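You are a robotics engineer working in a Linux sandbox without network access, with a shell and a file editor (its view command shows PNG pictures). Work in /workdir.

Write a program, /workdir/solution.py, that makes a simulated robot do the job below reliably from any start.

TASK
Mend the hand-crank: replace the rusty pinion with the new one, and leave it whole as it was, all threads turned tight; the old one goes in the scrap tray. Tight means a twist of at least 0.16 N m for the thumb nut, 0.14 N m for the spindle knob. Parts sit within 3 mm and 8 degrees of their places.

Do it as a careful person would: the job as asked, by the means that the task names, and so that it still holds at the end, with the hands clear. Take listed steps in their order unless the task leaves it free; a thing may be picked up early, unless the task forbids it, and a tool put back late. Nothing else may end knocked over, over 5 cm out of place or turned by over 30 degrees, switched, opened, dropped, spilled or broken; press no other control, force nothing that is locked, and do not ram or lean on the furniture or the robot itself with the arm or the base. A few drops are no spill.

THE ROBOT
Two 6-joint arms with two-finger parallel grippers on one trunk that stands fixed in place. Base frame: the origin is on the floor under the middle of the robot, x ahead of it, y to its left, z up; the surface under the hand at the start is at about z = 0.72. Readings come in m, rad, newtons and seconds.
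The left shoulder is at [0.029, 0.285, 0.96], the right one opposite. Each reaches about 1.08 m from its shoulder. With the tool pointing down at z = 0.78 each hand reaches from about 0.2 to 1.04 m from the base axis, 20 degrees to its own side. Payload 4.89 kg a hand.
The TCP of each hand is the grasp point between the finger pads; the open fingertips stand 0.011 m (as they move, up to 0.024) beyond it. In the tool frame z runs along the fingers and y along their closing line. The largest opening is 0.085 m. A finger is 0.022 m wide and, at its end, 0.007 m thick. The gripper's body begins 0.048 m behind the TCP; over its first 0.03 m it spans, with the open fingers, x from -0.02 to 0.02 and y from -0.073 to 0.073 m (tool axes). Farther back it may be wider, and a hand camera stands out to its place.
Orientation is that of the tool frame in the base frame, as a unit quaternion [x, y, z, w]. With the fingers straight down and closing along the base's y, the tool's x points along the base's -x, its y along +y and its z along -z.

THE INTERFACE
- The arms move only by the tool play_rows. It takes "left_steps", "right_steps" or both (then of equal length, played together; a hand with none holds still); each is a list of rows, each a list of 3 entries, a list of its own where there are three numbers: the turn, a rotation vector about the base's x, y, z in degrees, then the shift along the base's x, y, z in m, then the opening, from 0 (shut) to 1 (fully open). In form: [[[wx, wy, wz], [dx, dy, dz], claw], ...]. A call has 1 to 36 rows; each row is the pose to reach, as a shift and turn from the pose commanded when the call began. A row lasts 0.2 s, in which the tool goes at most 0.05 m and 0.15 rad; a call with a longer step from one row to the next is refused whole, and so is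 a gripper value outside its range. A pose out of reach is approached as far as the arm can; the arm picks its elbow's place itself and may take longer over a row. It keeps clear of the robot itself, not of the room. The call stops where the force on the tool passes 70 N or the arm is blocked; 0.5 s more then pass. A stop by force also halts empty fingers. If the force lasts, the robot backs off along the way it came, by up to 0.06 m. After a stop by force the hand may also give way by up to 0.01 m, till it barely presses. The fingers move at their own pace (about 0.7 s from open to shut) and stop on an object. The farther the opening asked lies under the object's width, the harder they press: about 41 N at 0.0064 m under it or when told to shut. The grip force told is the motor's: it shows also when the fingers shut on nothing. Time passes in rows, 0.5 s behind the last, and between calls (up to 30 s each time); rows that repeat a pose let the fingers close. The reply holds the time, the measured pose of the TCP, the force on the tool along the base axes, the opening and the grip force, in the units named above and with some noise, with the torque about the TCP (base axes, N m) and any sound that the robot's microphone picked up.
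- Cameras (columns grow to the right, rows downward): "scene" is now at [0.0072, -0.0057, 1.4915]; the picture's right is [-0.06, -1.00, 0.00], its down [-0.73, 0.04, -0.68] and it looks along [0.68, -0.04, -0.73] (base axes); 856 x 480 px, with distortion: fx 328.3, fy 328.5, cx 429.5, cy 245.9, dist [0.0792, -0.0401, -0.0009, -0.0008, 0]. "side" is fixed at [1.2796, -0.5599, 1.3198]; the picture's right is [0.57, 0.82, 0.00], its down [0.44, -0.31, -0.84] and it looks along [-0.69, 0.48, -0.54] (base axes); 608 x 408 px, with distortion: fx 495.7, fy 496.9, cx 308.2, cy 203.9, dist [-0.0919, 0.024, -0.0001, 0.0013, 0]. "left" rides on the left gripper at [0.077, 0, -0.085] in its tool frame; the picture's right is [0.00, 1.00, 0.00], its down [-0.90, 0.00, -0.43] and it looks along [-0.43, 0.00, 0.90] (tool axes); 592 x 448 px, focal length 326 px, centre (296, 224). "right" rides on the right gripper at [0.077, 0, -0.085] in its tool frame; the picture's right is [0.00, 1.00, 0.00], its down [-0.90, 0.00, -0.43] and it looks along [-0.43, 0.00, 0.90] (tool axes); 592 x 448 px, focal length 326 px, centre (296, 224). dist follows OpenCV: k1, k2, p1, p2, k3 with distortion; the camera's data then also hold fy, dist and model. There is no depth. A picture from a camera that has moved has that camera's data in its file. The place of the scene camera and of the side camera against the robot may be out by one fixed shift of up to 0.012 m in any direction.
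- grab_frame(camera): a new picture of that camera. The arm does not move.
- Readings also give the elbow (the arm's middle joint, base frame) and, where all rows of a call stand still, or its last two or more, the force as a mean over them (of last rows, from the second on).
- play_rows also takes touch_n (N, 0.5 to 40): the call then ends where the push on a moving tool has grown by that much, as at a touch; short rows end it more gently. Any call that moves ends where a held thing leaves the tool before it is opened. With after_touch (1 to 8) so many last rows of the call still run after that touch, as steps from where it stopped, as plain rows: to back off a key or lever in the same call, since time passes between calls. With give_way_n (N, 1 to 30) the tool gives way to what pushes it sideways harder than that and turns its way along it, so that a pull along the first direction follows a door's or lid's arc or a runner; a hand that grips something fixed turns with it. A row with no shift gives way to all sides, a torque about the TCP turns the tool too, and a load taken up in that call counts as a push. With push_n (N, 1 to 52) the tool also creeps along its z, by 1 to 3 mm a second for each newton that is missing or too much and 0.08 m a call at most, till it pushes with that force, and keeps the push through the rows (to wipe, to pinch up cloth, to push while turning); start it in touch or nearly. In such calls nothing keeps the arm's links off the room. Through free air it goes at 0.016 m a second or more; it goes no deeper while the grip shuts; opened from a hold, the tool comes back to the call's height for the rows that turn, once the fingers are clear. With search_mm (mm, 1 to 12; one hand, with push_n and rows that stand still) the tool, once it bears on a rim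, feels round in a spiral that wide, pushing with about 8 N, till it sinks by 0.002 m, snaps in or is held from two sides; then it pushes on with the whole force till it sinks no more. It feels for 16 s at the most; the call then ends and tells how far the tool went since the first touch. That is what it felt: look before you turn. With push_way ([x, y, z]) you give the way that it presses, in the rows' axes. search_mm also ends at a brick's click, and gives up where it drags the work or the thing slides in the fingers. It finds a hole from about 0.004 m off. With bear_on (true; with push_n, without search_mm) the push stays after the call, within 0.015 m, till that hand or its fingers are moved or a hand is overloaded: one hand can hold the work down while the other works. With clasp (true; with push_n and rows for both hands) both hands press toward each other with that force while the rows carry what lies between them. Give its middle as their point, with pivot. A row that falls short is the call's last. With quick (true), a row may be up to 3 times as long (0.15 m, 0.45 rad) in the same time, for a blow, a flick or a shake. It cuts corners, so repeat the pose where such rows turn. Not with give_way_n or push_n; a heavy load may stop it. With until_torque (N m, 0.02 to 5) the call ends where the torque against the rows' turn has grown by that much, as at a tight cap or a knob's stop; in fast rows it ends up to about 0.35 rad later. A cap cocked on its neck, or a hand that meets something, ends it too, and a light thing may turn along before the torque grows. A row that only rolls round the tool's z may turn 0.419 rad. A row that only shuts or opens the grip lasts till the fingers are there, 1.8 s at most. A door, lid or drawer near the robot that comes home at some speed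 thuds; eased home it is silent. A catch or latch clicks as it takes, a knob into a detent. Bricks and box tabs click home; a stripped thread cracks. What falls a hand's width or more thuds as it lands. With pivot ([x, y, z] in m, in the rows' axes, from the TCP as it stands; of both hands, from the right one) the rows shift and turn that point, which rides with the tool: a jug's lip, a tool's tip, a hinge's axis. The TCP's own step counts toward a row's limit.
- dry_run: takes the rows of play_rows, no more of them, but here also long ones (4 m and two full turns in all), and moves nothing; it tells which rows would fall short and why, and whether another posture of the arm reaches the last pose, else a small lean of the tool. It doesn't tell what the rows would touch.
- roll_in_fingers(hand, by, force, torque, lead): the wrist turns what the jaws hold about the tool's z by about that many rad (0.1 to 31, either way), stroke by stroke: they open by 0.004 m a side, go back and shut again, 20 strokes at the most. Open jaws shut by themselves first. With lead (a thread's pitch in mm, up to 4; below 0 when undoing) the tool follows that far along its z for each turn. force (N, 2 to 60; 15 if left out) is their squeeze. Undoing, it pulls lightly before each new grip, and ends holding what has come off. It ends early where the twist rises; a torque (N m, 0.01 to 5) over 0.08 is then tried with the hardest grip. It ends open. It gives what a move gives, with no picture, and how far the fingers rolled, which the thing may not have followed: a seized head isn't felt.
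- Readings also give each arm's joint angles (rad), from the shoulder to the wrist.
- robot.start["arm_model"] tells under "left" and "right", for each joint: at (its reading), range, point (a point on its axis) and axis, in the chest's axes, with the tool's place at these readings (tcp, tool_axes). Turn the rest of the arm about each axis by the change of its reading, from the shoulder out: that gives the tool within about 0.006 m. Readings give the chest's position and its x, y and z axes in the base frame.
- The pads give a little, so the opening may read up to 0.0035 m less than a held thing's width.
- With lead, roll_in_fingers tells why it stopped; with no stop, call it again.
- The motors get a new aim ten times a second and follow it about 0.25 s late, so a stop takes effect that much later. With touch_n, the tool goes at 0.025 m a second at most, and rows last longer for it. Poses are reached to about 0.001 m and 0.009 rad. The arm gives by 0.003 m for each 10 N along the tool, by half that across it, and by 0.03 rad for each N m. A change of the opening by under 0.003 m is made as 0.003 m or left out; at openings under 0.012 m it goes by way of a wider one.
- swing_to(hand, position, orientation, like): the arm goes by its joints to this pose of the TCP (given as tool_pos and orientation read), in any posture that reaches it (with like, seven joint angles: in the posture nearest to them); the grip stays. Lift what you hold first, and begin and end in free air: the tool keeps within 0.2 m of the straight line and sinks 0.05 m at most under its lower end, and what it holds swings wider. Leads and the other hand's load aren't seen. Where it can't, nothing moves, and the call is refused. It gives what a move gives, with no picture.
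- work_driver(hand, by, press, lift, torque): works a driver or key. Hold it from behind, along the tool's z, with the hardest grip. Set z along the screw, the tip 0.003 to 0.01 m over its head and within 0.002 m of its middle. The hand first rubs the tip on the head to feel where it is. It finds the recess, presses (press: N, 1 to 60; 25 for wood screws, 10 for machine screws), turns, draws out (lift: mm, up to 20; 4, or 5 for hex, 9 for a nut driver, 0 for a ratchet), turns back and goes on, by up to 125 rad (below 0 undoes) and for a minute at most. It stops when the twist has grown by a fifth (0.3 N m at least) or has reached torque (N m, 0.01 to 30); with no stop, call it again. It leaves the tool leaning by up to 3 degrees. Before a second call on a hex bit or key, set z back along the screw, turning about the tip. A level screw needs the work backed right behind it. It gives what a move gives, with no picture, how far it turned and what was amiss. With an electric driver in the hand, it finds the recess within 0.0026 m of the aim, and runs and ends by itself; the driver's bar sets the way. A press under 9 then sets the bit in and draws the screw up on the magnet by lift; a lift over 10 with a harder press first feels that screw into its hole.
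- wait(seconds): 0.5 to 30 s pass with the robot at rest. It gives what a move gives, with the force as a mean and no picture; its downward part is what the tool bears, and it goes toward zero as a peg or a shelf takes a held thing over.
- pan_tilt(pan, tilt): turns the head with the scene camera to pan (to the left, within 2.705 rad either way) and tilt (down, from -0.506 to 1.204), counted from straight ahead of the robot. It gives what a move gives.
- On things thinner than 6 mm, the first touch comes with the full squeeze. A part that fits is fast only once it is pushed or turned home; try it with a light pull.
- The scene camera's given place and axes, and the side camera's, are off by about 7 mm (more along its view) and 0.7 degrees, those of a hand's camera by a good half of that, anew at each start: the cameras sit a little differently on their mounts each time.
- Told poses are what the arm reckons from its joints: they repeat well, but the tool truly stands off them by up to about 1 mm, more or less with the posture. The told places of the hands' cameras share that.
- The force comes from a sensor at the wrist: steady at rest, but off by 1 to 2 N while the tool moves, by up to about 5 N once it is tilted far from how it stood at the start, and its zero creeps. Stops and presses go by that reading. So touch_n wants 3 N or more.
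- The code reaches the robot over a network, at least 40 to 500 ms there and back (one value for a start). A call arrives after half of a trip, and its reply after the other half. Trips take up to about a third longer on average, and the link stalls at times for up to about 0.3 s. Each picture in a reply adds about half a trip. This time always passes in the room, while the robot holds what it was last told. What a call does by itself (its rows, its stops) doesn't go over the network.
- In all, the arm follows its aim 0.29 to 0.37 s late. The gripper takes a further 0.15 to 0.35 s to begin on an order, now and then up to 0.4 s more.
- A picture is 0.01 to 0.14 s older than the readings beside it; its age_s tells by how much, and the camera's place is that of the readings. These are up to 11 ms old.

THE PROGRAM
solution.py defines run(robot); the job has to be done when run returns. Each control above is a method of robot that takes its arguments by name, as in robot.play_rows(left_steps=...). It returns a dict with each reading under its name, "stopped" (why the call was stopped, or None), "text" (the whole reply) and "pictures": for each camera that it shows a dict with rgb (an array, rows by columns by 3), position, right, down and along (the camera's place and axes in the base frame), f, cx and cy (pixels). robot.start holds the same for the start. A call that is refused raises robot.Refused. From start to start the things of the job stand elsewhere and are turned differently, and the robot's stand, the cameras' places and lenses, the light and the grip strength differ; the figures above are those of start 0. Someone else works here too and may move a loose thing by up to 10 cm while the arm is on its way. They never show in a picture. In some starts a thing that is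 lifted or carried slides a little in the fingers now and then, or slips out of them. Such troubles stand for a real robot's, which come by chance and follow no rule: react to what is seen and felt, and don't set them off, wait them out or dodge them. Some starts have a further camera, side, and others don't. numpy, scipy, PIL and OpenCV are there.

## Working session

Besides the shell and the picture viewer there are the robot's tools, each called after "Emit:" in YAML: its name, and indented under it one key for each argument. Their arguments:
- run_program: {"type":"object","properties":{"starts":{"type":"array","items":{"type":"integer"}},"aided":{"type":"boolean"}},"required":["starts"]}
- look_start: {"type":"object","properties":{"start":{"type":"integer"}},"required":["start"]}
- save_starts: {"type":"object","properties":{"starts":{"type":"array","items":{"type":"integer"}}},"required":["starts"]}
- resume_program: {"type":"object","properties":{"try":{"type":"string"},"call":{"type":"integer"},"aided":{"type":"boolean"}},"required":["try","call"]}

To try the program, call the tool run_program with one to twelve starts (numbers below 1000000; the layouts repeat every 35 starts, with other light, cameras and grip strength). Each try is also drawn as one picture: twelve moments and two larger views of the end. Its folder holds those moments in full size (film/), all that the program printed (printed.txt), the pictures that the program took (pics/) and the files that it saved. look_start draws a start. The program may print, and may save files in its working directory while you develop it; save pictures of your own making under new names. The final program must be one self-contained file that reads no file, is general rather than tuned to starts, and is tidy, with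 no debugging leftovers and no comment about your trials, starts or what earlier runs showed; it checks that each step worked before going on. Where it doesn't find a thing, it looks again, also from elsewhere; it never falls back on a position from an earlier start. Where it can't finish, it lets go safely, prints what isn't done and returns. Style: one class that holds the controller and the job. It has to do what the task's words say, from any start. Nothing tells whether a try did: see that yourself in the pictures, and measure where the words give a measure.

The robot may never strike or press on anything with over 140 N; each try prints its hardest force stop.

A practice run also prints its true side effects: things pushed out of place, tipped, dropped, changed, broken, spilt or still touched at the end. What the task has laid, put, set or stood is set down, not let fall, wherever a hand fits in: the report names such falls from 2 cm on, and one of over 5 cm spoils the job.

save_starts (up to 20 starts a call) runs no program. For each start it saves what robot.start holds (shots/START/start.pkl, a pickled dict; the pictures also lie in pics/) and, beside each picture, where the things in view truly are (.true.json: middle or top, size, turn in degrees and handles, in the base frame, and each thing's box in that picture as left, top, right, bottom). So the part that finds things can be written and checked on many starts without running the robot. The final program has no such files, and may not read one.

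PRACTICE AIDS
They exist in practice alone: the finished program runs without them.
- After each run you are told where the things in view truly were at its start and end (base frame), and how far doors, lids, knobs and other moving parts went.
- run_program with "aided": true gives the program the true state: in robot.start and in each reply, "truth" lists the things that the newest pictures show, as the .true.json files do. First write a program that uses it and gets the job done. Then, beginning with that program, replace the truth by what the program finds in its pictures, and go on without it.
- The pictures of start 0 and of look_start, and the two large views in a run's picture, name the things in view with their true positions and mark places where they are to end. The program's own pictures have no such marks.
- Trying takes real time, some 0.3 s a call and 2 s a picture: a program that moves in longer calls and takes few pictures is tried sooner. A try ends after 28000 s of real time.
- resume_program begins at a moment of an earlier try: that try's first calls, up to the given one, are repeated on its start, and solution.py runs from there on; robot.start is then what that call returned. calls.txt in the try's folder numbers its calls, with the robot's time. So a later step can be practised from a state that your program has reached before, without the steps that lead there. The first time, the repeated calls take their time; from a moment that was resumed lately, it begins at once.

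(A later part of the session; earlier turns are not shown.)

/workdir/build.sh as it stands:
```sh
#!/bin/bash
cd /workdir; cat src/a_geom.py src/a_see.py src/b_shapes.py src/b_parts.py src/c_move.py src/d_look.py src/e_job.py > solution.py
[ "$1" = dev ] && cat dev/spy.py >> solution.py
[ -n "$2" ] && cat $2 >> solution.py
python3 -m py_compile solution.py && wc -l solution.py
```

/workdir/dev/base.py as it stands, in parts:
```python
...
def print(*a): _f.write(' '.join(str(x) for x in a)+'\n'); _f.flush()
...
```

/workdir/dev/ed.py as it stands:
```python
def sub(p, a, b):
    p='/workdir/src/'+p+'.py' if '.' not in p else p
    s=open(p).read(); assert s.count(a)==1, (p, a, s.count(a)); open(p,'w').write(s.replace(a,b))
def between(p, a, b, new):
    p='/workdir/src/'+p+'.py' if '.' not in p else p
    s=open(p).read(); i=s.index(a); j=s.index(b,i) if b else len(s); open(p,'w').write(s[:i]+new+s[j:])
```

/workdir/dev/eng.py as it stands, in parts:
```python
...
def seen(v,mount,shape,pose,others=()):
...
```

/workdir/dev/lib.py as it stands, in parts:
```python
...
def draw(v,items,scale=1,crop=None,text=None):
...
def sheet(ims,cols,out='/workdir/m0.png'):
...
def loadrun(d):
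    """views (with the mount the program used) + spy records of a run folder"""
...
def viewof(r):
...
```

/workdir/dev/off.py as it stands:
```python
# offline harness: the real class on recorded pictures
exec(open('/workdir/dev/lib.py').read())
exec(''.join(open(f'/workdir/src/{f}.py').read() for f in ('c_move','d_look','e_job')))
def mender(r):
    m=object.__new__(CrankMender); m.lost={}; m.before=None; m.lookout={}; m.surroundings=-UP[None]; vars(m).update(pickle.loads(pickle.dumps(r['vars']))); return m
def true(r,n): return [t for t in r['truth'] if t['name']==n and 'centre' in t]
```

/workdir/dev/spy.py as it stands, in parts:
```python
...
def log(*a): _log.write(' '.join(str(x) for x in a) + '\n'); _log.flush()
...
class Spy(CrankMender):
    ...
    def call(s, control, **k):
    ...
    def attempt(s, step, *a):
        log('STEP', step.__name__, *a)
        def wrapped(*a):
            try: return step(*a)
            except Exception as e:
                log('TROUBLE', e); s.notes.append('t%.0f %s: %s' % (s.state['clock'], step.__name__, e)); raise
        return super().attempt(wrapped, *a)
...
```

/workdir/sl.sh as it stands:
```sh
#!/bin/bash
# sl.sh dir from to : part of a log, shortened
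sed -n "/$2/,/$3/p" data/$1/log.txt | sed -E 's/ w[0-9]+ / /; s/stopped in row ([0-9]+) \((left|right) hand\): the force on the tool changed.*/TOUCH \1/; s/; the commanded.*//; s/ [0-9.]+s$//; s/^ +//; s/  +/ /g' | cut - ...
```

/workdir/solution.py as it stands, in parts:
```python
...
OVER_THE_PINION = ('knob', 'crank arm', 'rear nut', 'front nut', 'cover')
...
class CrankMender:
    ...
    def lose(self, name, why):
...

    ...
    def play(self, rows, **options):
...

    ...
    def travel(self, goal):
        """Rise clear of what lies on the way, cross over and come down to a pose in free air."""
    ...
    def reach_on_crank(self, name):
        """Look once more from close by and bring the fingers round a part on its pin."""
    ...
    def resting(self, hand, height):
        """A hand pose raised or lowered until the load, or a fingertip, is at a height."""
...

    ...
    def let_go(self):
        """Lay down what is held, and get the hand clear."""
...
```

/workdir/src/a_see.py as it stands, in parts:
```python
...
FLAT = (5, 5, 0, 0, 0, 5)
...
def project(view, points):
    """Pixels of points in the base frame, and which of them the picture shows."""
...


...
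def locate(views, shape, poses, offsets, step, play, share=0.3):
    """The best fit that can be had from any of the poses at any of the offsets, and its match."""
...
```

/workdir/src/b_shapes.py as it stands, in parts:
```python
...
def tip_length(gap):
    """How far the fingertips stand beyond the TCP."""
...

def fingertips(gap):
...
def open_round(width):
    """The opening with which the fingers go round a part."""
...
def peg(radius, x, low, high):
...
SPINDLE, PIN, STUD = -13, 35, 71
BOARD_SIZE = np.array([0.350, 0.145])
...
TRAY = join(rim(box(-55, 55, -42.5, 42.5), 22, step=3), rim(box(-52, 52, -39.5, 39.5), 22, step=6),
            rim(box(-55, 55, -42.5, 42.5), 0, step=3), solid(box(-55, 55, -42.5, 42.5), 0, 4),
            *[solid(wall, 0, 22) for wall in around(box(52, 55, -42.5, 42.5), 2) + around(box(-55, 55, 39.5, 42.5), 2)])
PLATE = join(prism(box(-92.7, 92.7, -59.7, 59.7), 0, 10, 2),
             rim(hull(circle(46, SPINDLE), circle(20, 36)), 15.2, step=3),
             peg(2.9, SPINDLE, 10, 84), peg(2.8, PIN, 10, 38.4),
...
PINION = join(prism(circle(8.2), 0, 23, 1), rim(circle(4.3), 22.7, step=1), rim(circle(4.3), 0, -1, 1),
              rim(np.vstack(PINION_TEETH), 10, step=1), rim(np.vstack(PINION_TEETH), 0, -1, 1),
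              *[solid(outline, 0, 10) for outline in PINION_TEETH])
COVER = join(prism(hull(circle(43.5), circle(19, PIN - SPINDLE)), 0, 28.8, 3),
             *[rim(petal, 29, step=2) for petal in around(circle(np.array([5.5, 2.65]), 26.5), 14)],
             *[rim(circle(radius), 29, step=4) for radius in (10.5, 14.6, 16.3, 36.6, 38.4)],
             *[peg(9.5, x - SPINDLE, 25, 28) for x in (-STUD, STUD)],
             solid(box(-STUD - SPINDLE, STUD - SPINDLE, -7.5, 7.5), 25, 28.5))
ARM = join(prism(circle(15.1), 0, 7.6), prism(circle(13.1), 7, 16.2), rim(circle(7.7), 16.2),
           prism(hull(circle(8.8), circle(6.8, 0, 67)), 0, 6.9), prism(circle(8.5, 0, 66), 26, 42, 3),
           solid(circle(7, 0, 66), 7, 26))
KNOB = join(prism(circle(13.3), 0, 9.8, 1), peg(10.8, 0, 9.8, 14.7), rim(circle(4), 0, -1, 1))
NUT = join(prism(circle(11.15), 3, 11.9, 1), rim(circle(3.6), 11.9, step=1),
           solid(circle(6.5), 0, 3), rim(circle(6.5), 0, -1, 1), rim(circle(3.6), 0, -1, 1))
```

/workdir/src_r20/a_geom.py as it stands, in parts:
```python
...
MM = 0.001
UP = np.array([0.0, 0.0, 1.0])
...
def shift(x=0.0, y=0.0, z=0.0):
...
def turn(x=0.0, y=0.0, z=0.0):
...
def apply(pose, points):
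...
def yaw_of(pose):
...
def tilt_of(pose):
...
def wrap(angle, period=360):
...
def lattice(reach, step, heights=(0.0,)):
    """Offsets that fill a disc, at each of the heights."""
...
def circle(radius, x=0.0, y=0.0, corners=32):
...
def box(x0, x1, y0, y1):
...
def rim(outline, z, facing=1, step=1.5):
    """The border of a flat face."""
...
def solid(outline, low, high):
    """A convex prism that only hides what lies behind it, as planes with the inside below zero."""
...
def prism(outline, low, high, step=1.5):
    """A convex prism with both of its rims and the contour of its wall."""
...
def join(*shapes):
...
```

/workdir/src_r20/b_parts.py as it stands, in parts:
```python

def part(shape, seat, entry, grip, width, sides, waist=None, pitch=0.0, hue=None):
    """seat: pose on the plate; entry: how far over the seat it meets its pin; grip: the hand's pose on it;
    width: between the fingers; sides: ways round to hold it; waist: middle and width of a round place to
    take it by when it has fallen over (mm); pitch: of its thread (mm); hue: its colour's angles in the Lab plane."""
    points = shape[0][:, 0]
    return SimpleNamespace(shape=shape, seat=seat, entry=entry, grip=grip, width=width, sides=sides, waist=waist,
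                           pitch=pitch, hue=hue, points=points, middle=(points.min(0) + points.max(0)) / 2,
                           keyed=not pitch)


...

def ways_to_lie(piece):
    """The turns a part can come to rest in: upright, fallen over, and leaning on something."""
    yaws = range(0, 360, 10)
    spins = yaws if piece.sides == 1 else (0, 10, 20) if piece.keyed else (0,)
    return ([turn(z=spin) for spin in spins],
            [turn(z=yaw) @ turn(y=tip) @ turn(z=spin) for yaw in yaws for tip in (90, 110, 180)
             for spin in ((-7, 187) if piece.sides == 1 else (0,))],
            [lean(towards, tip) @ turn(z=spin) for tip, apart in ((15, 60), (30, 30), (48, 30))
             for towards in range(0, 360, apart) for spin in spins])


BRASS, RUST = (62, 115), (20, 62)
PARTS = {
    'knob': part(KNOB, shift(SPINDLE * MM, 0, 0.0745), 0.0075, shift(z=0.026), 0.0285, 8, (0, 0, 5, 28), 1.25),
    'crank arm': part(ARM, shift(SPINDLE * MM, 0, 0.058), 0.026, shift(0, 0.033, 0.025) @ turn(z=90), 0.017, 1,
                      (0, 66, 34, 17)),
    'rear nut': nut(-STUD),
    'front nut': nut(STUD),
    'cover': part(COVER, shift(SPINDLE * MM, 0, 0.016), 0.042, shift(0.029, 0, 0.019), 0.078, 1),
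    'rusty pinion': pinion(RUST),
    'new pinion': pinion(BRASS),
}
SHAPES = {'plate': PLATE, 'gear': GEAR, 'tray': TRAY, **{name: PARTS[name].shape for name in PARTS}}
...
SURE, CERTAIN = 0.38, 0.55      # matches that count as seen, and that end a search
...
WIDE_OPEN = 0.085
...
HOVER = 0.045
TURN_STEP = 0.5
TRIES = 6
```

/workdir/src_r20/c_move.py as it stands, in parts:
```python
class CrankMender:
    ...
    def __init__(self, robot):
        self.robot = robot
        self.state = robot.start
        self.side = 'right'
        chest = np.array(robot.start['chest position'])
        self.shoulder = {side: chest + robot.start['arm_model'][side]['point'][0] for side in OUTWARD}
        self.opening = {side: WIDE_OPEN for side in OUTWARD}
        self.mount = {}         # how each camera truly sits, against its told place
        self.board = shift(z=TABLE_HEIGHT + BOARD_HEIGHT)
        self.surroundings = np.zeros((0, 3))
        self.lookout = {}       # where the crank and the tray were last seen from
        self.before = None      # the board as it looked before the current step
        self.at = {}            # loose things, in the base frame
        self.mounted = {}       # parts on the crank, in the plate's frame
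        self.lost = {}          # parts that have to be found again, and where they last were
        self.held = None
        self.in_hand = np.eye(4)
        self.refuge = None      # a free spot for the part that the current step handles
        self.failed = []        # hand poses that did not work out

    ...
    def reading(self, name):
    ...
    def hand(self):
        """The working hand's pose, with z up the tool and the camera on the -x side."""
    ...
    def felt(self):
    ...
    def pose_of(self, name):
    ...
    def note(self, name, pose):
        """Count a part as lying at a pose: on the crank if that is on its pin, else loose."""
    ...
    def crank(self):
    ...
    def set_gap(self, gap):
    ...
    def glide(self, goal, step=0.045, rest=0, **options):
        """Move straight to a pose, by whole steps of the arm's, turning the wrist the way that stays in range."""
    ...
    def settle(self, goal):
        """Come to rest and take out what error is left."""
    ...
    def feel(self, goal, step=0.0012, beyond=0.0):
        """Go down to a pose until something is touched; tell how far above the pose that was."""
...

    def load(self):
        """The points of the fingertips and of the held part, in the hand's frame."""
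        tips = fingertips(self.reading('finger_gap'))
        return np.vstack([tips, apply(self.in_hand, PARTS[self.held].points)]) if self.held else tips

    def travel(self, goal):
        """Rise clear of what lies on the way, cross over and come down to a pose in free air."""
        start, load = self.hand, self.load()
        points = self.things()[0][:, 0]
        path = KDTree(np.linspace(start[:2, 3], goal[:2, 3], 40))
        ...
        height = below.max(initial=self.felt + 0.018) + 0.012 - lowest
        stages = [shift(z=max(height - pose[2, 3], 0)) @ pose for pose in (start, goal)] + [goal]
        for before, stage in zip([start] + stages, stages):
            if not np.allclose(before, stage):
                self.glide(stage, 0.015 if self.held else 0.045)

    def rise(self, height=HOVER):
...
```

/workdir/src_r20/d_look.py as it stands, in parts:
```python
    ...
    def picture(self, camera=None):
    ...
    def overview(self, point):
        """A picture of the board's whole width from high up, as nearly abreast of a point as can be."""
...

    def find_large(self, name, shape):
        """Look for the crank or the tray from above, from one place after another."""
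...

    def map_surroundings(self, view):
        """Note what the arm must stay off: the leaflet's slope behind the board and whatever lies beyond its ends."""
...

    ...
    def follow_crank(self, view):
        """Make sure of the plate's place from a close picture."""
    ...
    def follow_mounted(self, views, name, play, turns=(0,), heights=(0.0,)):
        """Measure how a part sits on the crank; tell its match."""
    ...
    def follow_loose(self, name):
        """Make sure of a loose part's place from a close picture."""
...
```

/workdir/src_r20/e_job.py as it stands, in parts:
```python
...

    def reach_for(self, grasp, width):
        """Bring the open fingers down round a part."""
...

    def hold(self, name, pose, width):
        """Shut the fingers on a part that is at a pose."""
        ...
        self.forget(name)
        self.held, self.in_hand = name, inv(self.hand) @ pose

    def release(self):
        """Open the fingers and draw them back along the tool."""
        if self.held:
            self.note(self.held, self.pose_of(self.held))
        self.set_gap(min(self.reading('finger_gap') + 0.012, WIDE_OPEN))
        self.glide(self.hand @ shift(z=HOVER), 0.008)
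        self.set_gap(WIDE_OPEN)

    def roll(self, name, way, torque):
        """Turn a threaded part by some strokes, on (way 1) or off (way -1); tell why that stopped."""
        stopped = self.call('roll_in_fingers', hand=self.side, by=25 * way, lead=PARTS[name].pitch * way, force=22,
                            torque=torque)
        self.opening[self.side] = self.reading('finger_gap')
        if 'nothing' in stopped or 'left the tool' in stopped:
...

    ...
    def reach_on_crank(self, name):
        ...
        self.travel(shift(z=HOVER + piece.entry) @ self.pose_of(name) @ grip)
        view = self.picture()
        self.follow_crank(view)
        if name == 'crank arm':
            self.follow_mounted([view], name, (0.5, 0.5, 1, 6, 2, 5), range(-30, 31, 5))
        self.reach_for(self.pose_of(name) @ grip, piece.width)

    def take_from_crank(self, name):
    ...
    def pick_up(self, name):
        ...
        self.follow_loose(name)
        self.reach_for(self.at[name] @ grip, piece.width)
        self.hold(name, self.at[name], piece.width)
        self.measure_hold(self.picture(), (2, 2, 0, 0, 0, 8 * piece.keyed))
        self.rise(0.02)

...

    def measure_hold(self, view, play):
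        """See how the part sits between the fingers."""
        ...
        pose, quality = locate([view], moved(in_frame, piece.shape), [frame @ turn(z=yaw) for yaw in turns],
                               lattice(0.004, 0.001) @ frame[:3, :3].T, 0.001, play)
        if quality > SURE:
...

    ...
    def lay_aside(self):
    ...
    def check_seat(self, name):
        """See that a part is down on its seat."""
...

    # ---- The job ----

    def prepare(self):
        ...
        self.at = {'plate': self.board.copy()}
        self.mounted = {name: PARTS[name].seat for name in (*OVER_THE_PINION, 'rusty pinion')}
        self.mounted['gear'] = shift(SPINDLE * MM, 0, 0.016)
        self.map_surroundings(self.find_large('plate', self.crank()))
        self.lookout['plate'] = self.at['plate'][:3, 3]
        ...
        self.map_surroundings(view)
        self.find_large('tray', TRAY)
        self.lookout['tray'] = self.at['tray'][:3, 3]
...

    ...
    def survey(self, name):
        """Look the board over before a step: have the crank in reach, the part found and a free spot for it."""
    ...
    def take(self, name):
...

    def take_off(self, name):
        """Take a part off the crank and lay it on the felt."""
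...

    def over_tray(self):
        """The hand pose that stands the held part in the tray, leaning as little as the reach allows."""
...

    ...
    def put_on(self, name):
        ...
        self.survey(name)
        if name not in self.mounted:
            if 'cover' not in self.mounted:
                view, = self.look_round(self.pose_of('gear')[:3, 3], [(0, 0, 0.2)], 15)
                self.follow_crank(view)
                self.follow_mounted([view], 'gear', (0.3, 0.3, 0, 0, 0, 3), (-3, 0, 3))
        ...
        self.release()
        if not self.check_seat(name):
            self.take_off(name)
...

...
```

View /workdir/m0.png

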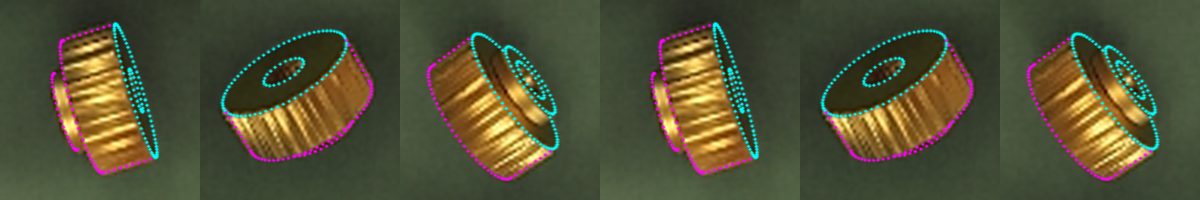

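```bash
cd /workdir && cat > /tmp/a.py <<'E'
exec(open('/workdir/dev/off.py').read())
ims=[]
for s in ('0','17'):
  R=loadrun('data/r20/'+s)
  for i,r in enumerate(R):
    m=mender(r)
    if r['by'] in('pick_up',) and m.held in('knob',) :
      for rr,p in ((R[i-1],r['hand']@m.in_hand),(r,r['hand']@m.in_hand)):
        v=viewof(rr); v.rgb=(255*(v.rgb/255.)**.55).astype(np.uint8)
        ims.append(draw(v,[(SHAPES[m.held],p)],3,270))
        c=project(v,apply(p,[(0,0,.007)]))[0][0]
        ims.append(cv2.resize(cv2.getRectSubPix(v.rgb[:,:,::-1].copy(),(90,90),tuple(c)),(270,270),interpolation=cv2.INTER_CUBIC))
sheet(ims,4)
E
python3 /tmp/a.py; grep -h "KNOB" data/r20/*/log.txt | grep follow_loose | sed 's/.*q=//' | cut -c1-4 | tr '\n' ' ';  grep -h "follow_mounted knob" data/r20/*/log.txt | sed 's/.*q=//' | cut -c1-4 | tr '\n' ' '
```

```text
0.61 0.65 0.63 0.66 0.54 0.58 0.64 0.56 0.53 0.61 0.54 0.48 0.56 0.59 0.54 0.54 0.41 0.41 0.50 0.51 
```

View /workdir/m0.png

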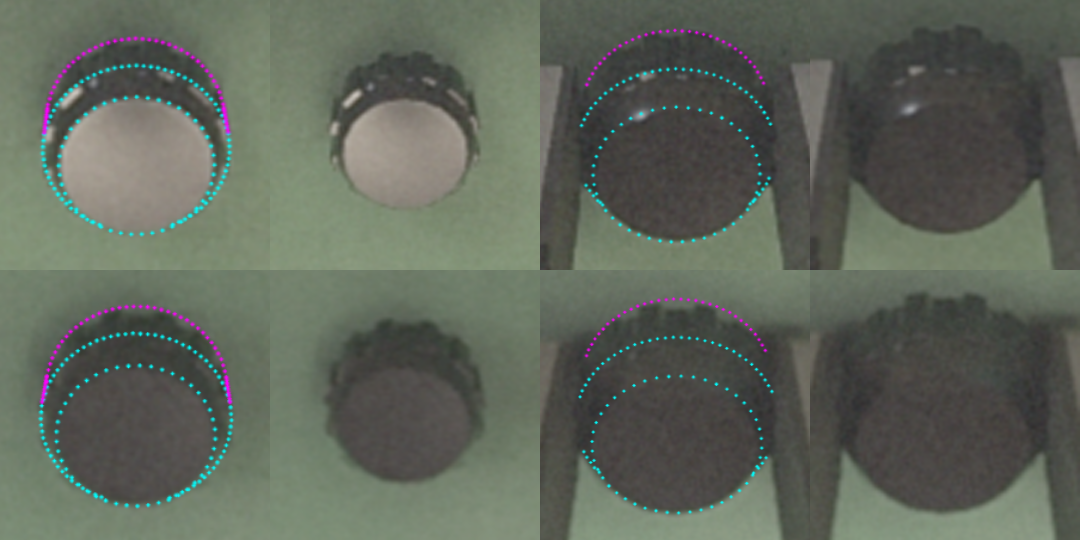

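```bash
cd /workdir && cat > /tmp/a.py <<'E'
exec(open('/workdir/dev/off.py').read())
import collections
def knob(sb,sm,st):
    e,s=prism(circle(13.3),0,9.8,sb); keep=~((e[:,2,2]>.5))
    return join((e[keep],s),rim(circle(13.3),9.8,step=sm),solid(circle(10.8),9.8,14.7),rim(circle(10.8),14.7,step=st), rim(circle(4), 0, -1, 1))
VAR={'old':KNOB,'a':knob(1,3,1),'b':knob(.4,2,1.5),'c':knob(.4,4,1),'d':knob(1,100,1)}
Q=collections.defaultdict(list); ims=[]
for s in ('0','17','6','29','1','2','3','4','5','11'):
  R=loadrun('data/r20/'+s)
  for i,r in enumerate(R):
    m=mender(r); by=r['by']
    if by in('pick_up','insert') and m.held=='knob': p=r['hand']@m.in_hand
    elif by=='follow_loose' and 'knob' in m.at and norm((m.at['knob']-r['hand'])[:2,3])<.01: p=m.at['knob']
    elif by in('check_seat','reach_on_crank') and 'knob' in m.mounted: p=m.at['plate']@PARTS['knob'].seat; by='crank'
    else: continue
    v=viewof(r)
    for k,sh in VAR.items():
        pp,q=locate([v],sh,[p],lattice(.002,.001),.001,(2,2,0,0,0,0)); Q[by,k].append(q)
    if by=='crank' and len(ims)<6: ims.append(draw(v,[(KNOB,pp)],3,200,'%.2f'%Q[by,'old'][-1]))
for k,v in sorted(Q.items()): print(k,len(v),'min %.2f med %.2f'%(min(v),np.median(v)))
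sheet(ims,6)
E
python3 /tmp/a.py
```

```text
('crank', 'a') 14 min 0.41 med 0.50
('crank', 'b') 14 min 0.42 med 0.50
('crank', 'c') 14 min 0.44 med 0.54
('crank', 'd') 14 min 0.42 med 0.52
('crank', 'old') 14 min 0.39 med 0.47
('follow_loose', 'a') 14 min 0.51 med 0.65
('follow_loose', 'b') 14 min 0.53 med 0.63
('follow_loose', 'c') 14 min 0.57 med 0.66
('follow_loose', 'd') 14 min 0.54 med 0.71
('follow_loose', 'old') 14 min 0.48 med 0.58
('insert', 'a') 4 min 0.37 med 0.38
('insert', 'b') 4 min 0.30 med 0.30
('insert', 'c') 4 min 0.33 med 0.35
('insert', 'd') 4 min 0.40 med 0.40
('insert', 'old') 4 min 0.30 med 0.33
('pick_up', 'a') 4 min 0.37 med 0.39
('pick_up', 'b') 4 min 0.34 med 0.35
('pick_up', 'c') 4 min 0.37 med 0.38
('pick_up', 'd') 4 min 0.39 med 0.41
('pick_up', 'old') 4 min 0.32 med 0.32
```

View /workdir/m0.png

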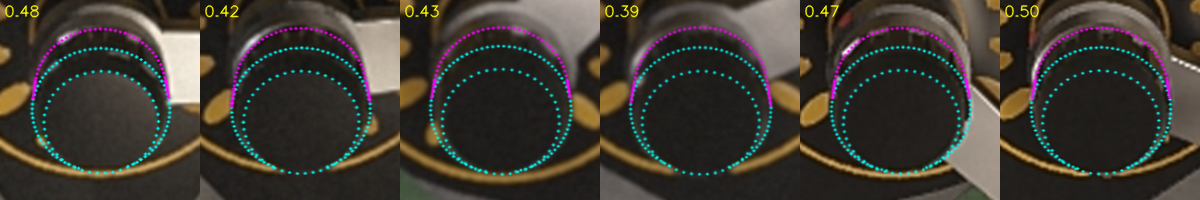

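```bash
cd /workdir && cat > /tmp/a.py <<'E'
exec(open('/workdir/dev/off.py').read())
for s in ('0','17','6','29','15'):
  R=loadrun('data/r20/'+s); o=[]
  for r in R:
    p=true(r,'crank back plate'); g=true(r,'large gear'); a=true(r,'crank arm')
    if p and g: 
        x='%d'%wrap(g[0]['yaw']-p[0]['yaw'])
        if not o or o[-1]!=x: o.append(x)
  print(s,'gear',o,'end',[(t['name'][:9],t['yaw'],t['tilt'],np.round(apply(inv(shift(*p[0]['centre'][:2],.727)@turn(z=p[0]['yaw'])),t['centre'])*1000).tolist()) for t in r['truth'] if t['name'] in('crank arm','new pinion','large gear','gear cover')])
E
python3 /tmp/a.py; ./sl.sh r20/6 "STEP put_on crank arm" "XXXX" 175 | grep -v "travel\|overview\|PIC" | sed -n '8,50p'
```

```text
0 gear ['0'] end [('large gea', 34.0, 0, [-14.0, 0.0, 45.0]), ('new pinio', 138.0, 0, [35.0, -0.0, 27.0]), ('gear cove', 34.0, 0, [-1.0, -0.0, 31.0]), ('crank arm', 32.0, 1, [-14.0, 30.0, 80.0])]
17 gear ['0'] end [('large gea', 40.0, 0, [-13.0, -0.0, 45.0]), ('new pinio', -37.0, 0, [35.0, 0.0, 27.0]), ('gear cove', 40.0, 0, [-1.0, -1.0, 31.0]), ('crank arm', 38.0, 1, [-12.0, 29.0, 80.0])]
6 gear ['0'] end [('large gea', -20.0, 0, [-14.0, -1.0, 45.0]), ('new pinio', -95.0, 0, [35.0, 0.0, 27.0]), ('gear cove', -20.0, 0, [-1.0, -0.0, 31.0]), ('crank arm', -22.0, 1, [-13.0, 29.0, 80.0])]
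29 gear ['0'] end [('large gea', -4.0, 0, [-13.0, 0.0, 45.0]), ('new pinio', -21.0, 0, [35.0, -1.0, 27.0]), ('gear cove', -4.0, 0, [-0.0, 1.0, 31.0]), ('crank arm', -5.0, 1, [-13.0, 30.0, 80.0])]
15 gear ['0', '1'] end [('new pinio', -70.0, 0, [35.0, -0.0, 27.0]), ('gear cove', 7.0, 0, [-1.0, 0.0, 31.0]), ('crank arm', -115.0, 0, [33.0, -131.0, 22.0])]
t1436 set_gap<hold (534.8 -80.8 752.3 y122.1 t0.1) F[1.4, -0.3, -0.2] g17.2/42 
locate measure_hold (552.8 -108.2 727.2 y122.6 t0.1) q=0.69 d (-0.0 -0.8 0.0 y0.5 t0.0)
t1439 rise<pick_up (534.8 -80.8 772.2 y122.1 t0.1) F[1.4, 0.3, -1.8] g17.2/42 
locate measure_hold (809.6 -52.5 841.5 y69.3 t0.3) q=0.70 d (0.2 0.4 0.0 y-0.5 t0.0)
locate follow_crank (821.7 -56.9 727.2 y-20.0 t0.0) q=0.85 d (-0.1 0.1 0.0 y0.0 t0.0)
t1450 feel<insert (820.7 -21.6 840.3 y70.3 t0.2) F[1.0, -0.1, -1.2] g17.2/42 
t1452 settle<insert (819.5 -21.7 840.0 y70.3 t0.2) F[1.5, -0.6, -0.6] g17.2/42 
t1458 feel<insert (820.5 -22.1 810.6 y70.2 t0.1) F[0.8, 0.2, 3.1] g17.2/42 
t1460 set_gap<release (820.5 -22.1 810.6 y70.2 t0.2) F[1.8, 0.2, -0.3] g28.8/0 
t1462 release<put_on (820.9 -22.2 853.1 y70.2 t0.2) F[1.3, 0.2, -0.5] g28.8/0 
t1464 set_gap<release (820.8 -22.2 853.1 y70.2 t0.2) F[1.4, 0.2, -0.6] g85.3/0 
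locate follow_crank (821.8 -57.0 727.2 y-20.0 t0.0) q=0.78 d (0.1 -0.1 0.0 y-0.0 t0.0)
locate follow_mounted crank arm (809.5 -52.5 786.4 y-20.2 t2.2) q=0.73 d (-0.1 0.0 1.2 y-0.1 t2.2)
STEP put_on knob
locate find_large plate (821.7 -57.1 727.2 y-20.0 t0.0) q=0.79 d 
locate follow_loose KNOB (671.5 -95.8 727.2 y61.6 t0.0) q=0.54 d (-0.2 0.2 0.0 y0.0 t0.0)
t1476 set_gap<reach_for (672.7 -95.4 798.5 y16.8 t0.1) F[1.0, 0.2, -0.2] g46.3/0 
t1478 reach_for<pick_up (671.8 -95.5 782.7 y16.8 t0.1) F[0.9, -0.1, 0.1] g46.3/0 
t1480 feel<reach_for (671.5 -95.8 754.1 y16.8 t0.1) F[1.7, -1.0, -0.4] g46.3/0 
t1483 settle<reach_for (671.7 -95.8 753.2 y16.8 t0.1) F[1.2, -0.5, -0.2] g46.3/0 
t1484 set_gap<hold (671.7 -95.8 753.3 y16.8 t0.1) F[1.3, -0.4, 0.0] g28.0/42 
locate measure_hold (671.4 -96.2 727.2 y16.8 t0.1) q=0.37 d (-0.2 -0.4 -0.0 y0.0 t0.0)
t1487 rise<pick_up (671.4 -95.7 773.2 y16.8 t0.1) F[1.7, 0.1, -0.9] g28.0/42 
locate measure_hold (809.7 -53.1 838.8 y24.8 t0.4) q=0.38 d (0.3 -0.7 -0.0 y0.0 t0.0)
locate follow_crank (821.9 -57.1 727.2 y-20.2 t0.0) q=0.84 d (0.1 0.1 0.0 y-0.1 t0.0)
t1496 feel<insert (810.7 -52.9 839.5 y25.4 t0.3) F[0.9, -0.2, -0.8] g28.0/42 
t1498 settle<insert (809.5 -52.9 839.3 y25.4 t0.3) F[0.7, -0.8, -0.5] g28.0/42 
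t1500 feel<insert (809.1 -51.3 837.4 y25.0 t0.3) F[1.1, 3.5, -0.5] g28.0/42 TOUCH 5
t1500 feel<insert (809.7 -53.2 840.4 y25.0 t0.4) F[1.1, -0.1, -0.5] g28.0/42 
t1503 feel<insert (809.5 -52.5 836.1 y25.0 t0.4) F[0.3, -1.5, -0.4] g28.0/42 TOUCH 9
t1568 roll<tighten (809.4 -52.7 833.3 y-135.0 t0.8) F[0.6, -0.1, -0.6] g41.6/0 fingers rolled: 18.5 / strokes: 7
t1569 tighten<put_on (809.6 -52.5 833.3 y-134.9 t0.1) F[1.0, -0.4, -0.9] g41.6/0 
t1634 roll<tighten (809.5 -52.3 830.9 y-135.0 t0.9) F[0.3, 0.5, -0.6] g41.6/0 fingers rolled: 15.708 / strokes: 6
t1634 tighten<put_on (809.9 -52.2 830.0 y-135.0 t0.3) F[1.6, -0.2, -0.5] g41.6/0 
t1670 roll<tighten (809.2 -52.5 830.2 y2.4 t0.6) F[1.0, 0.5, -0.9] g41.2/0 fingers rolled: 3.508 / strokes: 4 / stopped: the twist at the wrist rose to the torque asked for
t1671 set_gap<release (809.2 -52.5 830.2 y2.4 t0.6) F[0.9, 0.3, -1.2] g53.2/0 
t1673 release<put_on (809.0 -52.4 875.0 y2.4 t0.6) F[0.7, 0.1, -1.3] g53.2/0 
t1675 set_gap<release (809.0 -52.4 875.0 y2.4 t0.6) F[0.9, 0.0, -1.5] g85.3/0 
locate follow_crank (822.1 -57.5 727.2 y-20.3 t0.0) q=0.80 d (0.2 -0.3 0.0 y-0.2 t0.0)
locate follow_mounted knob (809.8 -52.4 802.5 y69.7 t1.7) q=0.51 d (0.5 0.5 0.8 y0.0 t1.7)
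STEP park
t1679 park<wrapped (807.6 -53.1 1098.5 y2.4 t0.3) F[0.5, 0.0, -0.2] g85.3/0 
t1682 park<wrapped (448.7 -479.9 1120.2 y-0.5 t0.2) F[1.4, 0.4, -0.9] g85.3/0 
```

```bash
cd /workdir && grep -h "follow_mounted new pinion\|follow_mounted cover" data/r20/*/log.txt | sed 's/.*q=//' | cut -c1-4 | tr '\n' ' '; cat > /tmp/e.py <<'E'
exec(open('/workdir/dev/ed.py').read())
sub('b_shapes',"KNOB = join(prism(circle(13.3), 0, 9.8, 1), peg(10.8, 0, 9.8, 14.7), rim(circle(4), 0, -1, 1))",
"""KNOB = join(prism(circle(13.3), 0, 9.8, 3), rim(circle(13.3), 0, -1, 0.7), rim(circle(4), 0, -1, 1),
            solid(circle(10.8), 9.8, 14.7), rim(circle(10.8), 14.7, step=1))""")
sub('b_shapes',"""PLATE = join(prism(box(-92.7, 92.7, -59.7, 59.7), 0, 10, 2),
             rim(""","""BASE = prism(box(-92.7, 92.7, -59.7, 59.7), 0, 10, 2)
PLATE = join(BASE, rim(""")
between('b_parts','def part(','def ways_to_lie','''def part(shape, seat, entry, grip, width, sides, **special):
    """What there is to know of a part.

    seat: its pose on the plate; entry: how far over the seat it meets its pin; snug: where the fit gets close;
    slack: by how much to turn it when it does not go in; grip: the hand's pose on it; aside: where the fingers
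    come down before they slide round it; width: between the fingers; sides: the ways round to hold it;
    waist: middle and width of a round place to take it by when it has fallen over (mm);
    pitch: of its thread (mm); hue: its colour's angles in the Lab plane."""
    points = shape[0][:, 0]
    plain = dict(snug=entry, slack=0, aside=np.zeros(3), waist=None, pitch=0, hue=None)
    return SimpleNamespace(shape=shape, seat=seat, entry=entry, grip=grip, width=width, sides=sides, points=points,
                           middle=(points.min(0) + points.max(0)) / 2, keyed='slack' in special, **{**plain, **special})


def pinion(hue):
    return part(PINION, shift(PIN * MM, 0, 0.016) @ turn(z=15), 0.023, shift(z=0.037) @ turn(z=22.5), 0.0165, 8,
                slack=9, waist=(0, 0, 5, 27), hue=hue)


def nut(x):
    return part(NUT, shift(x * MM, 0, 0.0448), 0.009, shift(z=0.026), 0.023, 8,
                waist=(0, 0, 7.5, 23), pitch=1.0, hue=BRASS)


''')
between('b_parts',"    'knob': part(","    'rusty pinion'","""    'knob': part(KNOB, shift(SPINDLE * MM, 0, 0.0745), 0.0075, shift(z=0.026), 0.0285, 8,
                 waist=(0, 0, 5, 28), pitch=1.25),
    'crank arm': part(ARM, shift(SPINDLE * MM, 0, 0.058), 0.026, shift(0, 0.033, 0.025) @ turn(z=90), 0.017, 1,
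                      snug=0.017, slack=3, waist=(0, 66, 34, 17)),
    'rear nut': nut(-STUD),
    'front nut': nut(STUD),
    'cover': part(COVER, shift(SPINDLE * MM, 0, 0.016), 0.042, shift(0.0245, 0, 0.023), 0.082, 1,
                  snug=0.018, slack=1, aside=np.array([0.006, 0, 0])),
""")
sub('b_parts','TRIES = 6','TRIES = 10')
sub('c_move',"""        self.in_hand = np.eye(4)
""","""        self.in_hand = np.eye(4)
        self.held_width = 0.0
""")
between('c_move','    def load(self)','    def travel','''    def droop(self):
        """How much lower than thought the held part may hang, going by how far the fingers have closed since."""
        return np.clip(4 * (self.held_width - self.reading('finger_gap') - MM), 0, 0.06) if self.held else 0.0

    def load(self):
        """The points of the fingertips and of the held part, in the hand's frame."""
        tips = fingertips(self.reading('finger_gap'))
        return np.vstack([tips, apply(self.in_hand, PARTS[self.held].points)]) if self.held else tips

''')
sub('c_move',"""        stages = [shift(z=max(height - pose[2, 3], 0)) @ pose for pose in (start, goal)] + [goal]
        for before, stage in zip([start] + stages, stages):
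            if not np.allclose(before, stage):
                self.glide(stage, 0.015 if self.held else 0.045)
""","""        above, across = (shift(z=max(height - pose[2, 3], 0)) @ pose for pose in (start, goal))
        for stage in (above, above, across, goal):
            stage = shift(z=self.droop()) @ stage
            if not np.allclose(start, stage):
                self.glide(stage, 0.015 if self.held else 0.045)
            start = stage
""")
between('d_look','    def find_large','    def map_surr','''    def find_large(self, name, shape, period):
        """Look for the crank or the tray from above, from one place after another."""
        offsets = lattice(BOARD_SIZE[0], 0.01)
        offsets = offsets[np.abs(offsets[:, 1]) < BOARD_SIZE[1]] @ self.board[:3, :3].T
        facing = shift(*self.board[:3, 3]) @ turn(z=yaw_of(self.at.get(name, self.board)))
        poses = [facing @ turn(z=yaw - period / 2) for yaw in range(0, period, 10)]
        for along in (0, 0.15, -0.15, 0.3, -0.3):
            point = self.lookout.get(name, self.board[:3, 3]) + along * self.board[:3, 0]
            view = self.overview(point)
            pose, quality = locate([view], shape, poses, offsets, 0.01, FLAT)
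            if quality > CERTAIN:
                self.at[name], self.lookout[name] = pose, point
                return view
        raise RuntimeError(f'the {name} is nowhere to be seen')

    def find_tray(self):
        return self.find_large('tray', TRAY, 180)

    def find_crank(self):
        """Once it is known which way the crank faces, its plate is enough to find it by."""
        if 'plate' in self.lookout:
            return self.find_large('plate', (BASE[0], self.crank()[1]), 180)
        return self.find_large('plate', self.crank(), 360)

''')
s=open('/workdir/src/e_job.py').read().replace("self.find_large('plate', self.crank())","self.find_crank()").replace("self.find_large('tray', TRAY)","self.find_tray()"); open('/workdir/src/e_job.py','w').write(s)
between('e_job','    def reach_for','    def hold','''    def reach_for(self, grasp, width, aside=np.zeros(3)):
        """Bring the open fingers down round a part, or down aside of it and then round it."""
        self.set_gap(open_round(width))
        beside = shift(*aside) @ grasp
        self.glide(beside @ shift(z=0.03), 0.01)
        if self.feel(beside, 0.003) > 0.003:
            self.failed.append(grasp)
            raise RuntimeError('something is in the way of the fingers')
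        self.settle(beside)
        if aside.any():
            self.glide(grasp, 0.0006, touch_n=5)

''')
sub('e_job',"self.held, self.in_hand = name, inv(self.hand) @ pose","self.held, self.in_hand, self.held_width = name, inv(self.hand) @ pose, self.reading('finger_gap')")
between('e_job','    def release','    def roll','''    def release(self):
        """Open the fingers and draw them back along the tool."""
        aside = np.zeros(3)
        if self.held:
            aside = self.pose_of(self.held)[:3, :3] @ PARTS[self.held].aside
            self.note(self.held, self.pose_of(self.held))
        self.set_gap(min(self.reading('finger_gap') + 0.012, WIDE_OPEN))
        if aside.any():
            self.glide(shift(*aside) @ self.hand, 0.002)
        self.glide(self.hand @ shift(z=HOVER), 0.008)
        self.set_gap(WIDE_OPEN)

''')
sub('e_job',"        self.reach_for(self.pose_of(name) @ grip, piece.width)\n","        pose = self.pose_of(name)\n        self.reach_for(pose @ grip, piece.width, pose[:3, :3] @ piece.aside)\n")
sub('e_job',"""        self.reach_for(self.at[name] @ grip, piece.width)
        self.hold(name, self.at[name], piece.width)
        self.measure_hold(self.picture(), (2, 2, 0, 0, 0, 8 * piece.keyed))
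""","""        pose = self.at[name]
        self.reach_for(pose @ grip, piece.width, pose[:3, :3] @ piece.aside)
        self.hold(name, pose, piece.width)
        self.measure_hold(self.picture())
""")
sub('e_job',"def measure_hold(self, view, play):","def measure_hold(self, view):")
sub('e_job',"frame[:3, :3].T, 0.001, play)","frame[:3, :3].T, 0.001, (2, 2, 0, 0, 0, 8 * piece.keyed))")
between('e_job',"        view = self.picture()\n        self.measure_hold(view","    # ---- The job",'''        view, in_hand, plate = self.picture(), self.in_hand, self.at['plate']
        self.measure_hold(view)
        if self.droop() or norm((self.in_hand - in_hand)[:3, 3]) > 0.0015:
            raise RuntimeError(f'the {name} has slid in the fingers')
        self.follow_crank(view)
        if name == 'cover':
            # It hides too much of the crank for this picture to better the earlier one.
            if norm((self.at['plate'] - plate)[:3, 3]) > 0.003:
                raise RuntimeError('the crank is not where it was')
            self.at['plate'] = plate
        self.work_home(self.at['plate'] @ seat)

    def work_home(self, seat):
        """Lower the held part along its pin; where it bears on something too soon, try a little to each side."""
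        name, piece = self.held, PARTS[self.held]
        over = shift(z=piece.snug + 0.004) @ seat @ inv(self.in_hand)
        if self.feel(over, 0.003) > 0.003:
            raise RuntimeError(f'something is in the way of the {name}')
        if piece.pitch:
            self.settle(over)
            self.feel(shift(z=-0.004) @ over, 0.0006, 0.003)
            return self.note(name, self.pose_of(name))
        for x, y, yaw in FEELING_ROUND:
            home = seat @ shift(x * MM, y * MM) @ turn(z=yaw * piece.slack) @ inv(self.in_hand)
            self.settle(shift(z=self.hand[2, 3] - home[2, 3]) @ home)
            if self.feel(home, beyond=0.002) < 0.003:
                return
            self.rise(0.003)
            if self.droop():
                break
        raise RuntimeError(f'the {name} does not go home')

    def is_home(self, name):
        """Whether a part is down on its seat: a threaded one is felt for with shut fingers, any other looked at."""
        piece, view = PARTS[name], self.picture()
        self.mounted[name] = shift(*piece.seat[:3, 3]) @ turn(z=yaw_of(self.mounted[name]))
        self.follow_crank(view)
        if piece.pitch:
            top = apply(self.pose_of(name), (2 * piece.middle[2] + tip_length(0)) * UP)
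            self.set_gap(0)
            proud = self.feel(shift(*top) @ turn(z=yaw_of(self.hand)), beyond=0.004)
            self.rise()
            self.set_gap(WIDE_OPEN)
            return abs(proud) < 0.003
        quality = self.follow_mounted([view], name, (0.5, 0.5, 3, 1, 1, 3), heights=np.arange(0, 0.012, 0.001))
        return quality > SURE and self.mounted[name][2, 3] < piece.seat[2, 3] + 0.005

''')
sub('e_job',"self.check_seat(name)","self.is_home(name)")
sub('b_parts',"TRIES = 10","""FEELING_ROUND = ((0, 0, 0), (0, 0, 0), (1, 0, 0), (0, 1, 0), (-1, 0, 0), (0, -1, 0), (0, 0, 1), (0, 0, -1),
                 (1, 1, 0), (-1, 1, 0), (-1, -1, 0), (1, -1, 0), (0, 0, 2), (0, 0, -2))
TRIES = 10""")
between('e_job','    def take_off','    def over_tray','''    def stands_on_felt(self, name):
        pose = self.pose_of(name)
        return tilt_of(pose) < 5 and abs(pose[2, 3] - self.felt) < 0.003

    def take_off(self, name):
        """Take a part off the crank, or from wherever else it lies amiss, and lay it on the felt."""
        self.survey(name)
        if not self.stands_on_felt(name):
            self.take(name)
            self.lay_aside()
            self.at[name] = shift(*self.at[name][:2, 3], self.felt) @ turn(z=yaw_of(self.at[name]))
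            self.follow_loose(name)

''')
sub('e_job',"""        if name not in self.mounted:
            if 'cover'""","""        if name not in self.mounted:
            if not self.stands_on_felt(name):
                self.take_off(name)
            if 'cover'""")
E
python3 /tmp/e.py; ./build.sh; cat > /tmp/a.py <<'E'
exec(open('/workdir/dev/off.py').read())
for s in sys.argv[1:]:
  R=loadrun('data/r20/'+s); out=[]; seen=set()
  for i,r in enumerate(R):
    if r['by']!='overview' or i<3: continue
    m=mender(r); key=(len(m.mounted),'cover' in m.lost)
    t=true(r,'crank back plate')
    if key in seen or key[0] not in (1,2,3,7) or not t or norm(r['hand'][:2,3]-t[0]['centre'][:2])>.15: continue
    seen.add(key); v=viewof(r); sh=(BASE[0],m.crank()[1])
    offsets = lattice(BOARD_SIZE[0], 0.01); offsets = offsets[np.abs(offsets[:, 1]) < BOARD_SIZE[1]] @ m.board[:3, :3].T
    poses = [m.board @ turn(z=yaw) for yaw in range(0, 180, 10)]
    t0=time.time(); p,q=locate([v],sh,poses,offsets,.01,FLAT); t0=time.time()-t0
    ok=norm(p[:2,3]-t[0]['centre'][:2])*1000
    far=offsets[norm(offsets+m.board[:3,3]-p[:3,3],axis=1)>.05]
    g=locate([v],sh,poses,far,.01,FLAT)[1]
    out.append('%d%s %.2f(%.0f)/%.2f'%(key[0],'L'*key[1],q,ok,g))
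  print(s,' | '.join(out),'%.1fs'%t0)
E
python3 /tmp/a.py 0 1 2 3 4 5 & python3 /tmp/a.py 6 11 12 15 17 29; wait
```

```text
0.65 0.86 0.64 0.69 0.64 0.86 0.64 0.87 0.65 0.87 0.63 0.63 0.65 0.87 1361 solution.py
6 7 0.85(0)/0.74 | 3 0.91(1)/0.69 | 2 0.93(1)/0.70 | 1 0.93(0)/0.69 0.5s
11 7 0.88(0)/0.69 | 3 0.92(0)/0.65 | 2 0.92(0)/0.66 | 2L 0.86(1)/0.55 0.6s
12 7 0.82(1)/0.55 | 3 0.85(1)/0.55 | 2 0.87(1)/0.50 0.5s
15 7 0.89(0)/0.52 | 3 0.91(1)/0.49 | 2 0.93(0)/0.46 | 1 0.93(1)/0.49 0.5s
17 7 0.86(1)/0.48 | 3 0.91(1)/0.47 | 2 0.92(2)/0.44 | 1 0.92(2)/0.42 0.4s
29 7 0.89(1)/0.59 | 3 0.91(0)/0.59 | 2 0.93(1)/0.60 | 1 0.93(0)/0.60 0.5s
0 7 0.86(1)/0.47 | 3 0.90(1)/0.46 | 2 0.90(1)/0.48 | 1 0.91(0)/0.47 0.5s
1 7 0.89(1)/0.49 | 3 0.92(1)/0.47 | 2 0.93(1)/0.52 | 1 0.93(1)/0.52 | 2L 0.85(1)/0.47 0.5s
2 7 0.87(2)/0.53 | 3 0.89(1)/0.48 | 2L 0.80(2)/0.54 0.5s
3 7 0.87(1)/0.54 | 3 0.89(0)/0.54 | 2 0.92(0)/0.73 | 1 0.91(1)/0.74 | 2L 0.85(1)/0.73 0.5s
4 7 0.63(217)/0.47 | 3 0.63(219)/0.90 | 2 0.89(2)/0.66 0.5s
5 7 0.84(1)/0.54 | 3 0.88(1)/0.51 | 2 0.90(1)/0.53 | 1 0.91(1)/0.53 | 2L 0.81(0)/0.53 0.5s
```

```bash
cd /workdir && cat > /tmp/e.py <<'E'
exec(open('/workdir/dev/ed.py').read())
between('d_look','    def find_large','    def map_surr','''    def find_large(self, name, spot):
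        """Look for the crank or the tray from above, from one place after another."""
        offsets = lattice(BOARD_SIZE[0], 0.01)
        offsets = offsets[np.abs(offsets[:, 1]) < BOARD_SIZE[1]] @ self.board[:3, :3].T
        poses = [self.board @ turn(z=yaw) for yaw in range(0, 360, 10)]
        for along in (0, 0.15, -0.15, 0.3, -0.3):
            point = self.lookout.get(name, self.board[:3, 3]) + along * self.board[:3, 0]
            view = self.overview(point)
            pose = spot([view], poses, offsets)
            if pose is not None:
                self.at[name], self.lookout[name] = pose, point
                return view
        raise RuntimeError(f'the {name} is nowhere to be seen')

    def find_tray(self):
        def spot(views, poses, offsets):
            pose, quality = locate(views, TRAY, poses[:len(poses) // 2], offsets, 0.01, FLAT)
            return pose if quality > CERTAIN else None

        return self.find_large('tray', spot)

    def find_crank(self):
        """Find the crank as a whole or, where something lies on it, by its plate alone."""
        def spot(views, poses, offsets):
            crank = self.crank()
            pose, quality = locate(views, crank, poses, offsets, 0.01, FLAT)
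            if quality > (CERTAIN if 'cover' in self.mounted else SURE) and (
                    'cover' in self.mounted or abs(yaw_of(inv(self.at['plate']) @ pose)) < 120):
                return pose
            poses = [self.at['plate'] @ turn(z=yaw) for yaw in range(-12, 13, 4)]
            pose, quality = locate(views, (BASE[0], crank[1]), poses, lattice(0.02, 0.004), 0.004, FLAT)
            return pose if quality > 0.76 and 'plate' in self.lookout else None

        return self.find_large('plate', spot)

''')
E
python3 /tmp/e.py
cat > dev/x_drop.py <<'E'

def _trial(s, rng):
    s.survey('cover'); s.take('cover')
    piece = PARTS['cover']; s.measure_hold(s.picture())
    e = rng.uniform(-1, 1, 3) * (1.0, 1.0, 0.6); log('  ERR', e.round(2))
    s.in_hand = s.in_hand @ shift(e[0] * MM, e[1] * MM) @ turn(z=e[2])
    t = s.state['clock']; seat = s.at['plate'] @ piece.seat
    s.travel(shift(z=piece.entry + 0.01) @ seat @ inv(s.in_hand))
    s.work_home(seat); s.notes.append('in%.0f' % (s.state['clock'] - t)); s.release(); s.is_home('cover')
def _probe(s):
    s.survey('cover'); s.reach_on_crank('cover'); p = s.pose_of('cover')
    s.glide(s.hand @ shift(-0.006), 0.0003, touch_n=3.5); s.notes.append('probe x=%.1f y=%.1f' % tuple((inv(p) @ s.hand)[:2, 3] * 1000))
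    s.glide(s.hand @ shift(0.009), 0.002); s.release()
def _drop(s, name, rng):
    s.survey(name); on = name in s.mounted; s.take(name)
    piece = PARTS[name]; a = s.hand
    b = (s.refuge if on else s.at['plate'] @ piece.seat) @ inv(s.in_hand)
    u = np.clip(rng.uniform(0.45, 1.1), 0, 1); u = 1 - u if on else u
    g = shift(*(a[:2, 3] * (1 - u) + b[:2, 3] * u)) @ turn(z=yaw_of(a) + u * wrap(yaw_of(b) - yaw_of(a)) * (piece.sides == 1))
    s.travel(s.resting(g, s.felt + 0.096))
    s.opening[s.side] = min(s.reading('finger_gap') + 0.005, WIDE_OPEN); d = (b - a)[:3, 3] * (1, 1, 0); d = d / norm(d) * 0.004 * (0 < u < 1)
    s.play([(np.zeros(3), d * k) for k in (1, 2, 3, 4)]); s.call('wait', seconds=1)
    try: s.lose(name, 'dropped')
    except RuntimeError: pass
    s.let_go()
def _mend(s):
    rng = np.random.default_rng(int(abs(s.state['right_tool_pos'][0]) * 1e4))
    if s.attempt(s.prepare): return
    for n in OVER_THE_PINION[:4]:
        if s.attempt(s.take_off, n): return
    s.attempt(_probe, s)
    for k in range(3):
        if s.attempt(_trial, s, rng): break
    global TRIES; TRIES = 4
    for n in ('knob', 'front nut', 'crank arm', 'cover', 'new pinion', 'rusty pinion'):
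        k = len(s.notes)
        if s.attempt(_drop, s, n, rng): s.notes[k:] = ['no drop ' + n]; continue
        k = len(s.notes); bad = s.attempt(s.take_off, n)
        s.notes[k:] = ['%s %s%d' % (n.split()[-1], 'FAIL' if bad else 'ok', len(s.notes) - k)]
        if bad and n == 'cover': break
Spy.mend = _mend
E
sed -i "s/log('STEP', step.__name__, \*a)/log('STEP', step.__name__, *[x for x in a if isinstance(x, str)])/" dev/spy.py
./build.sh dev dev/x_drop.py; python3 -m pyflakes solution.py 2>/dev/null | head
```

```text
1476 solution.py
```

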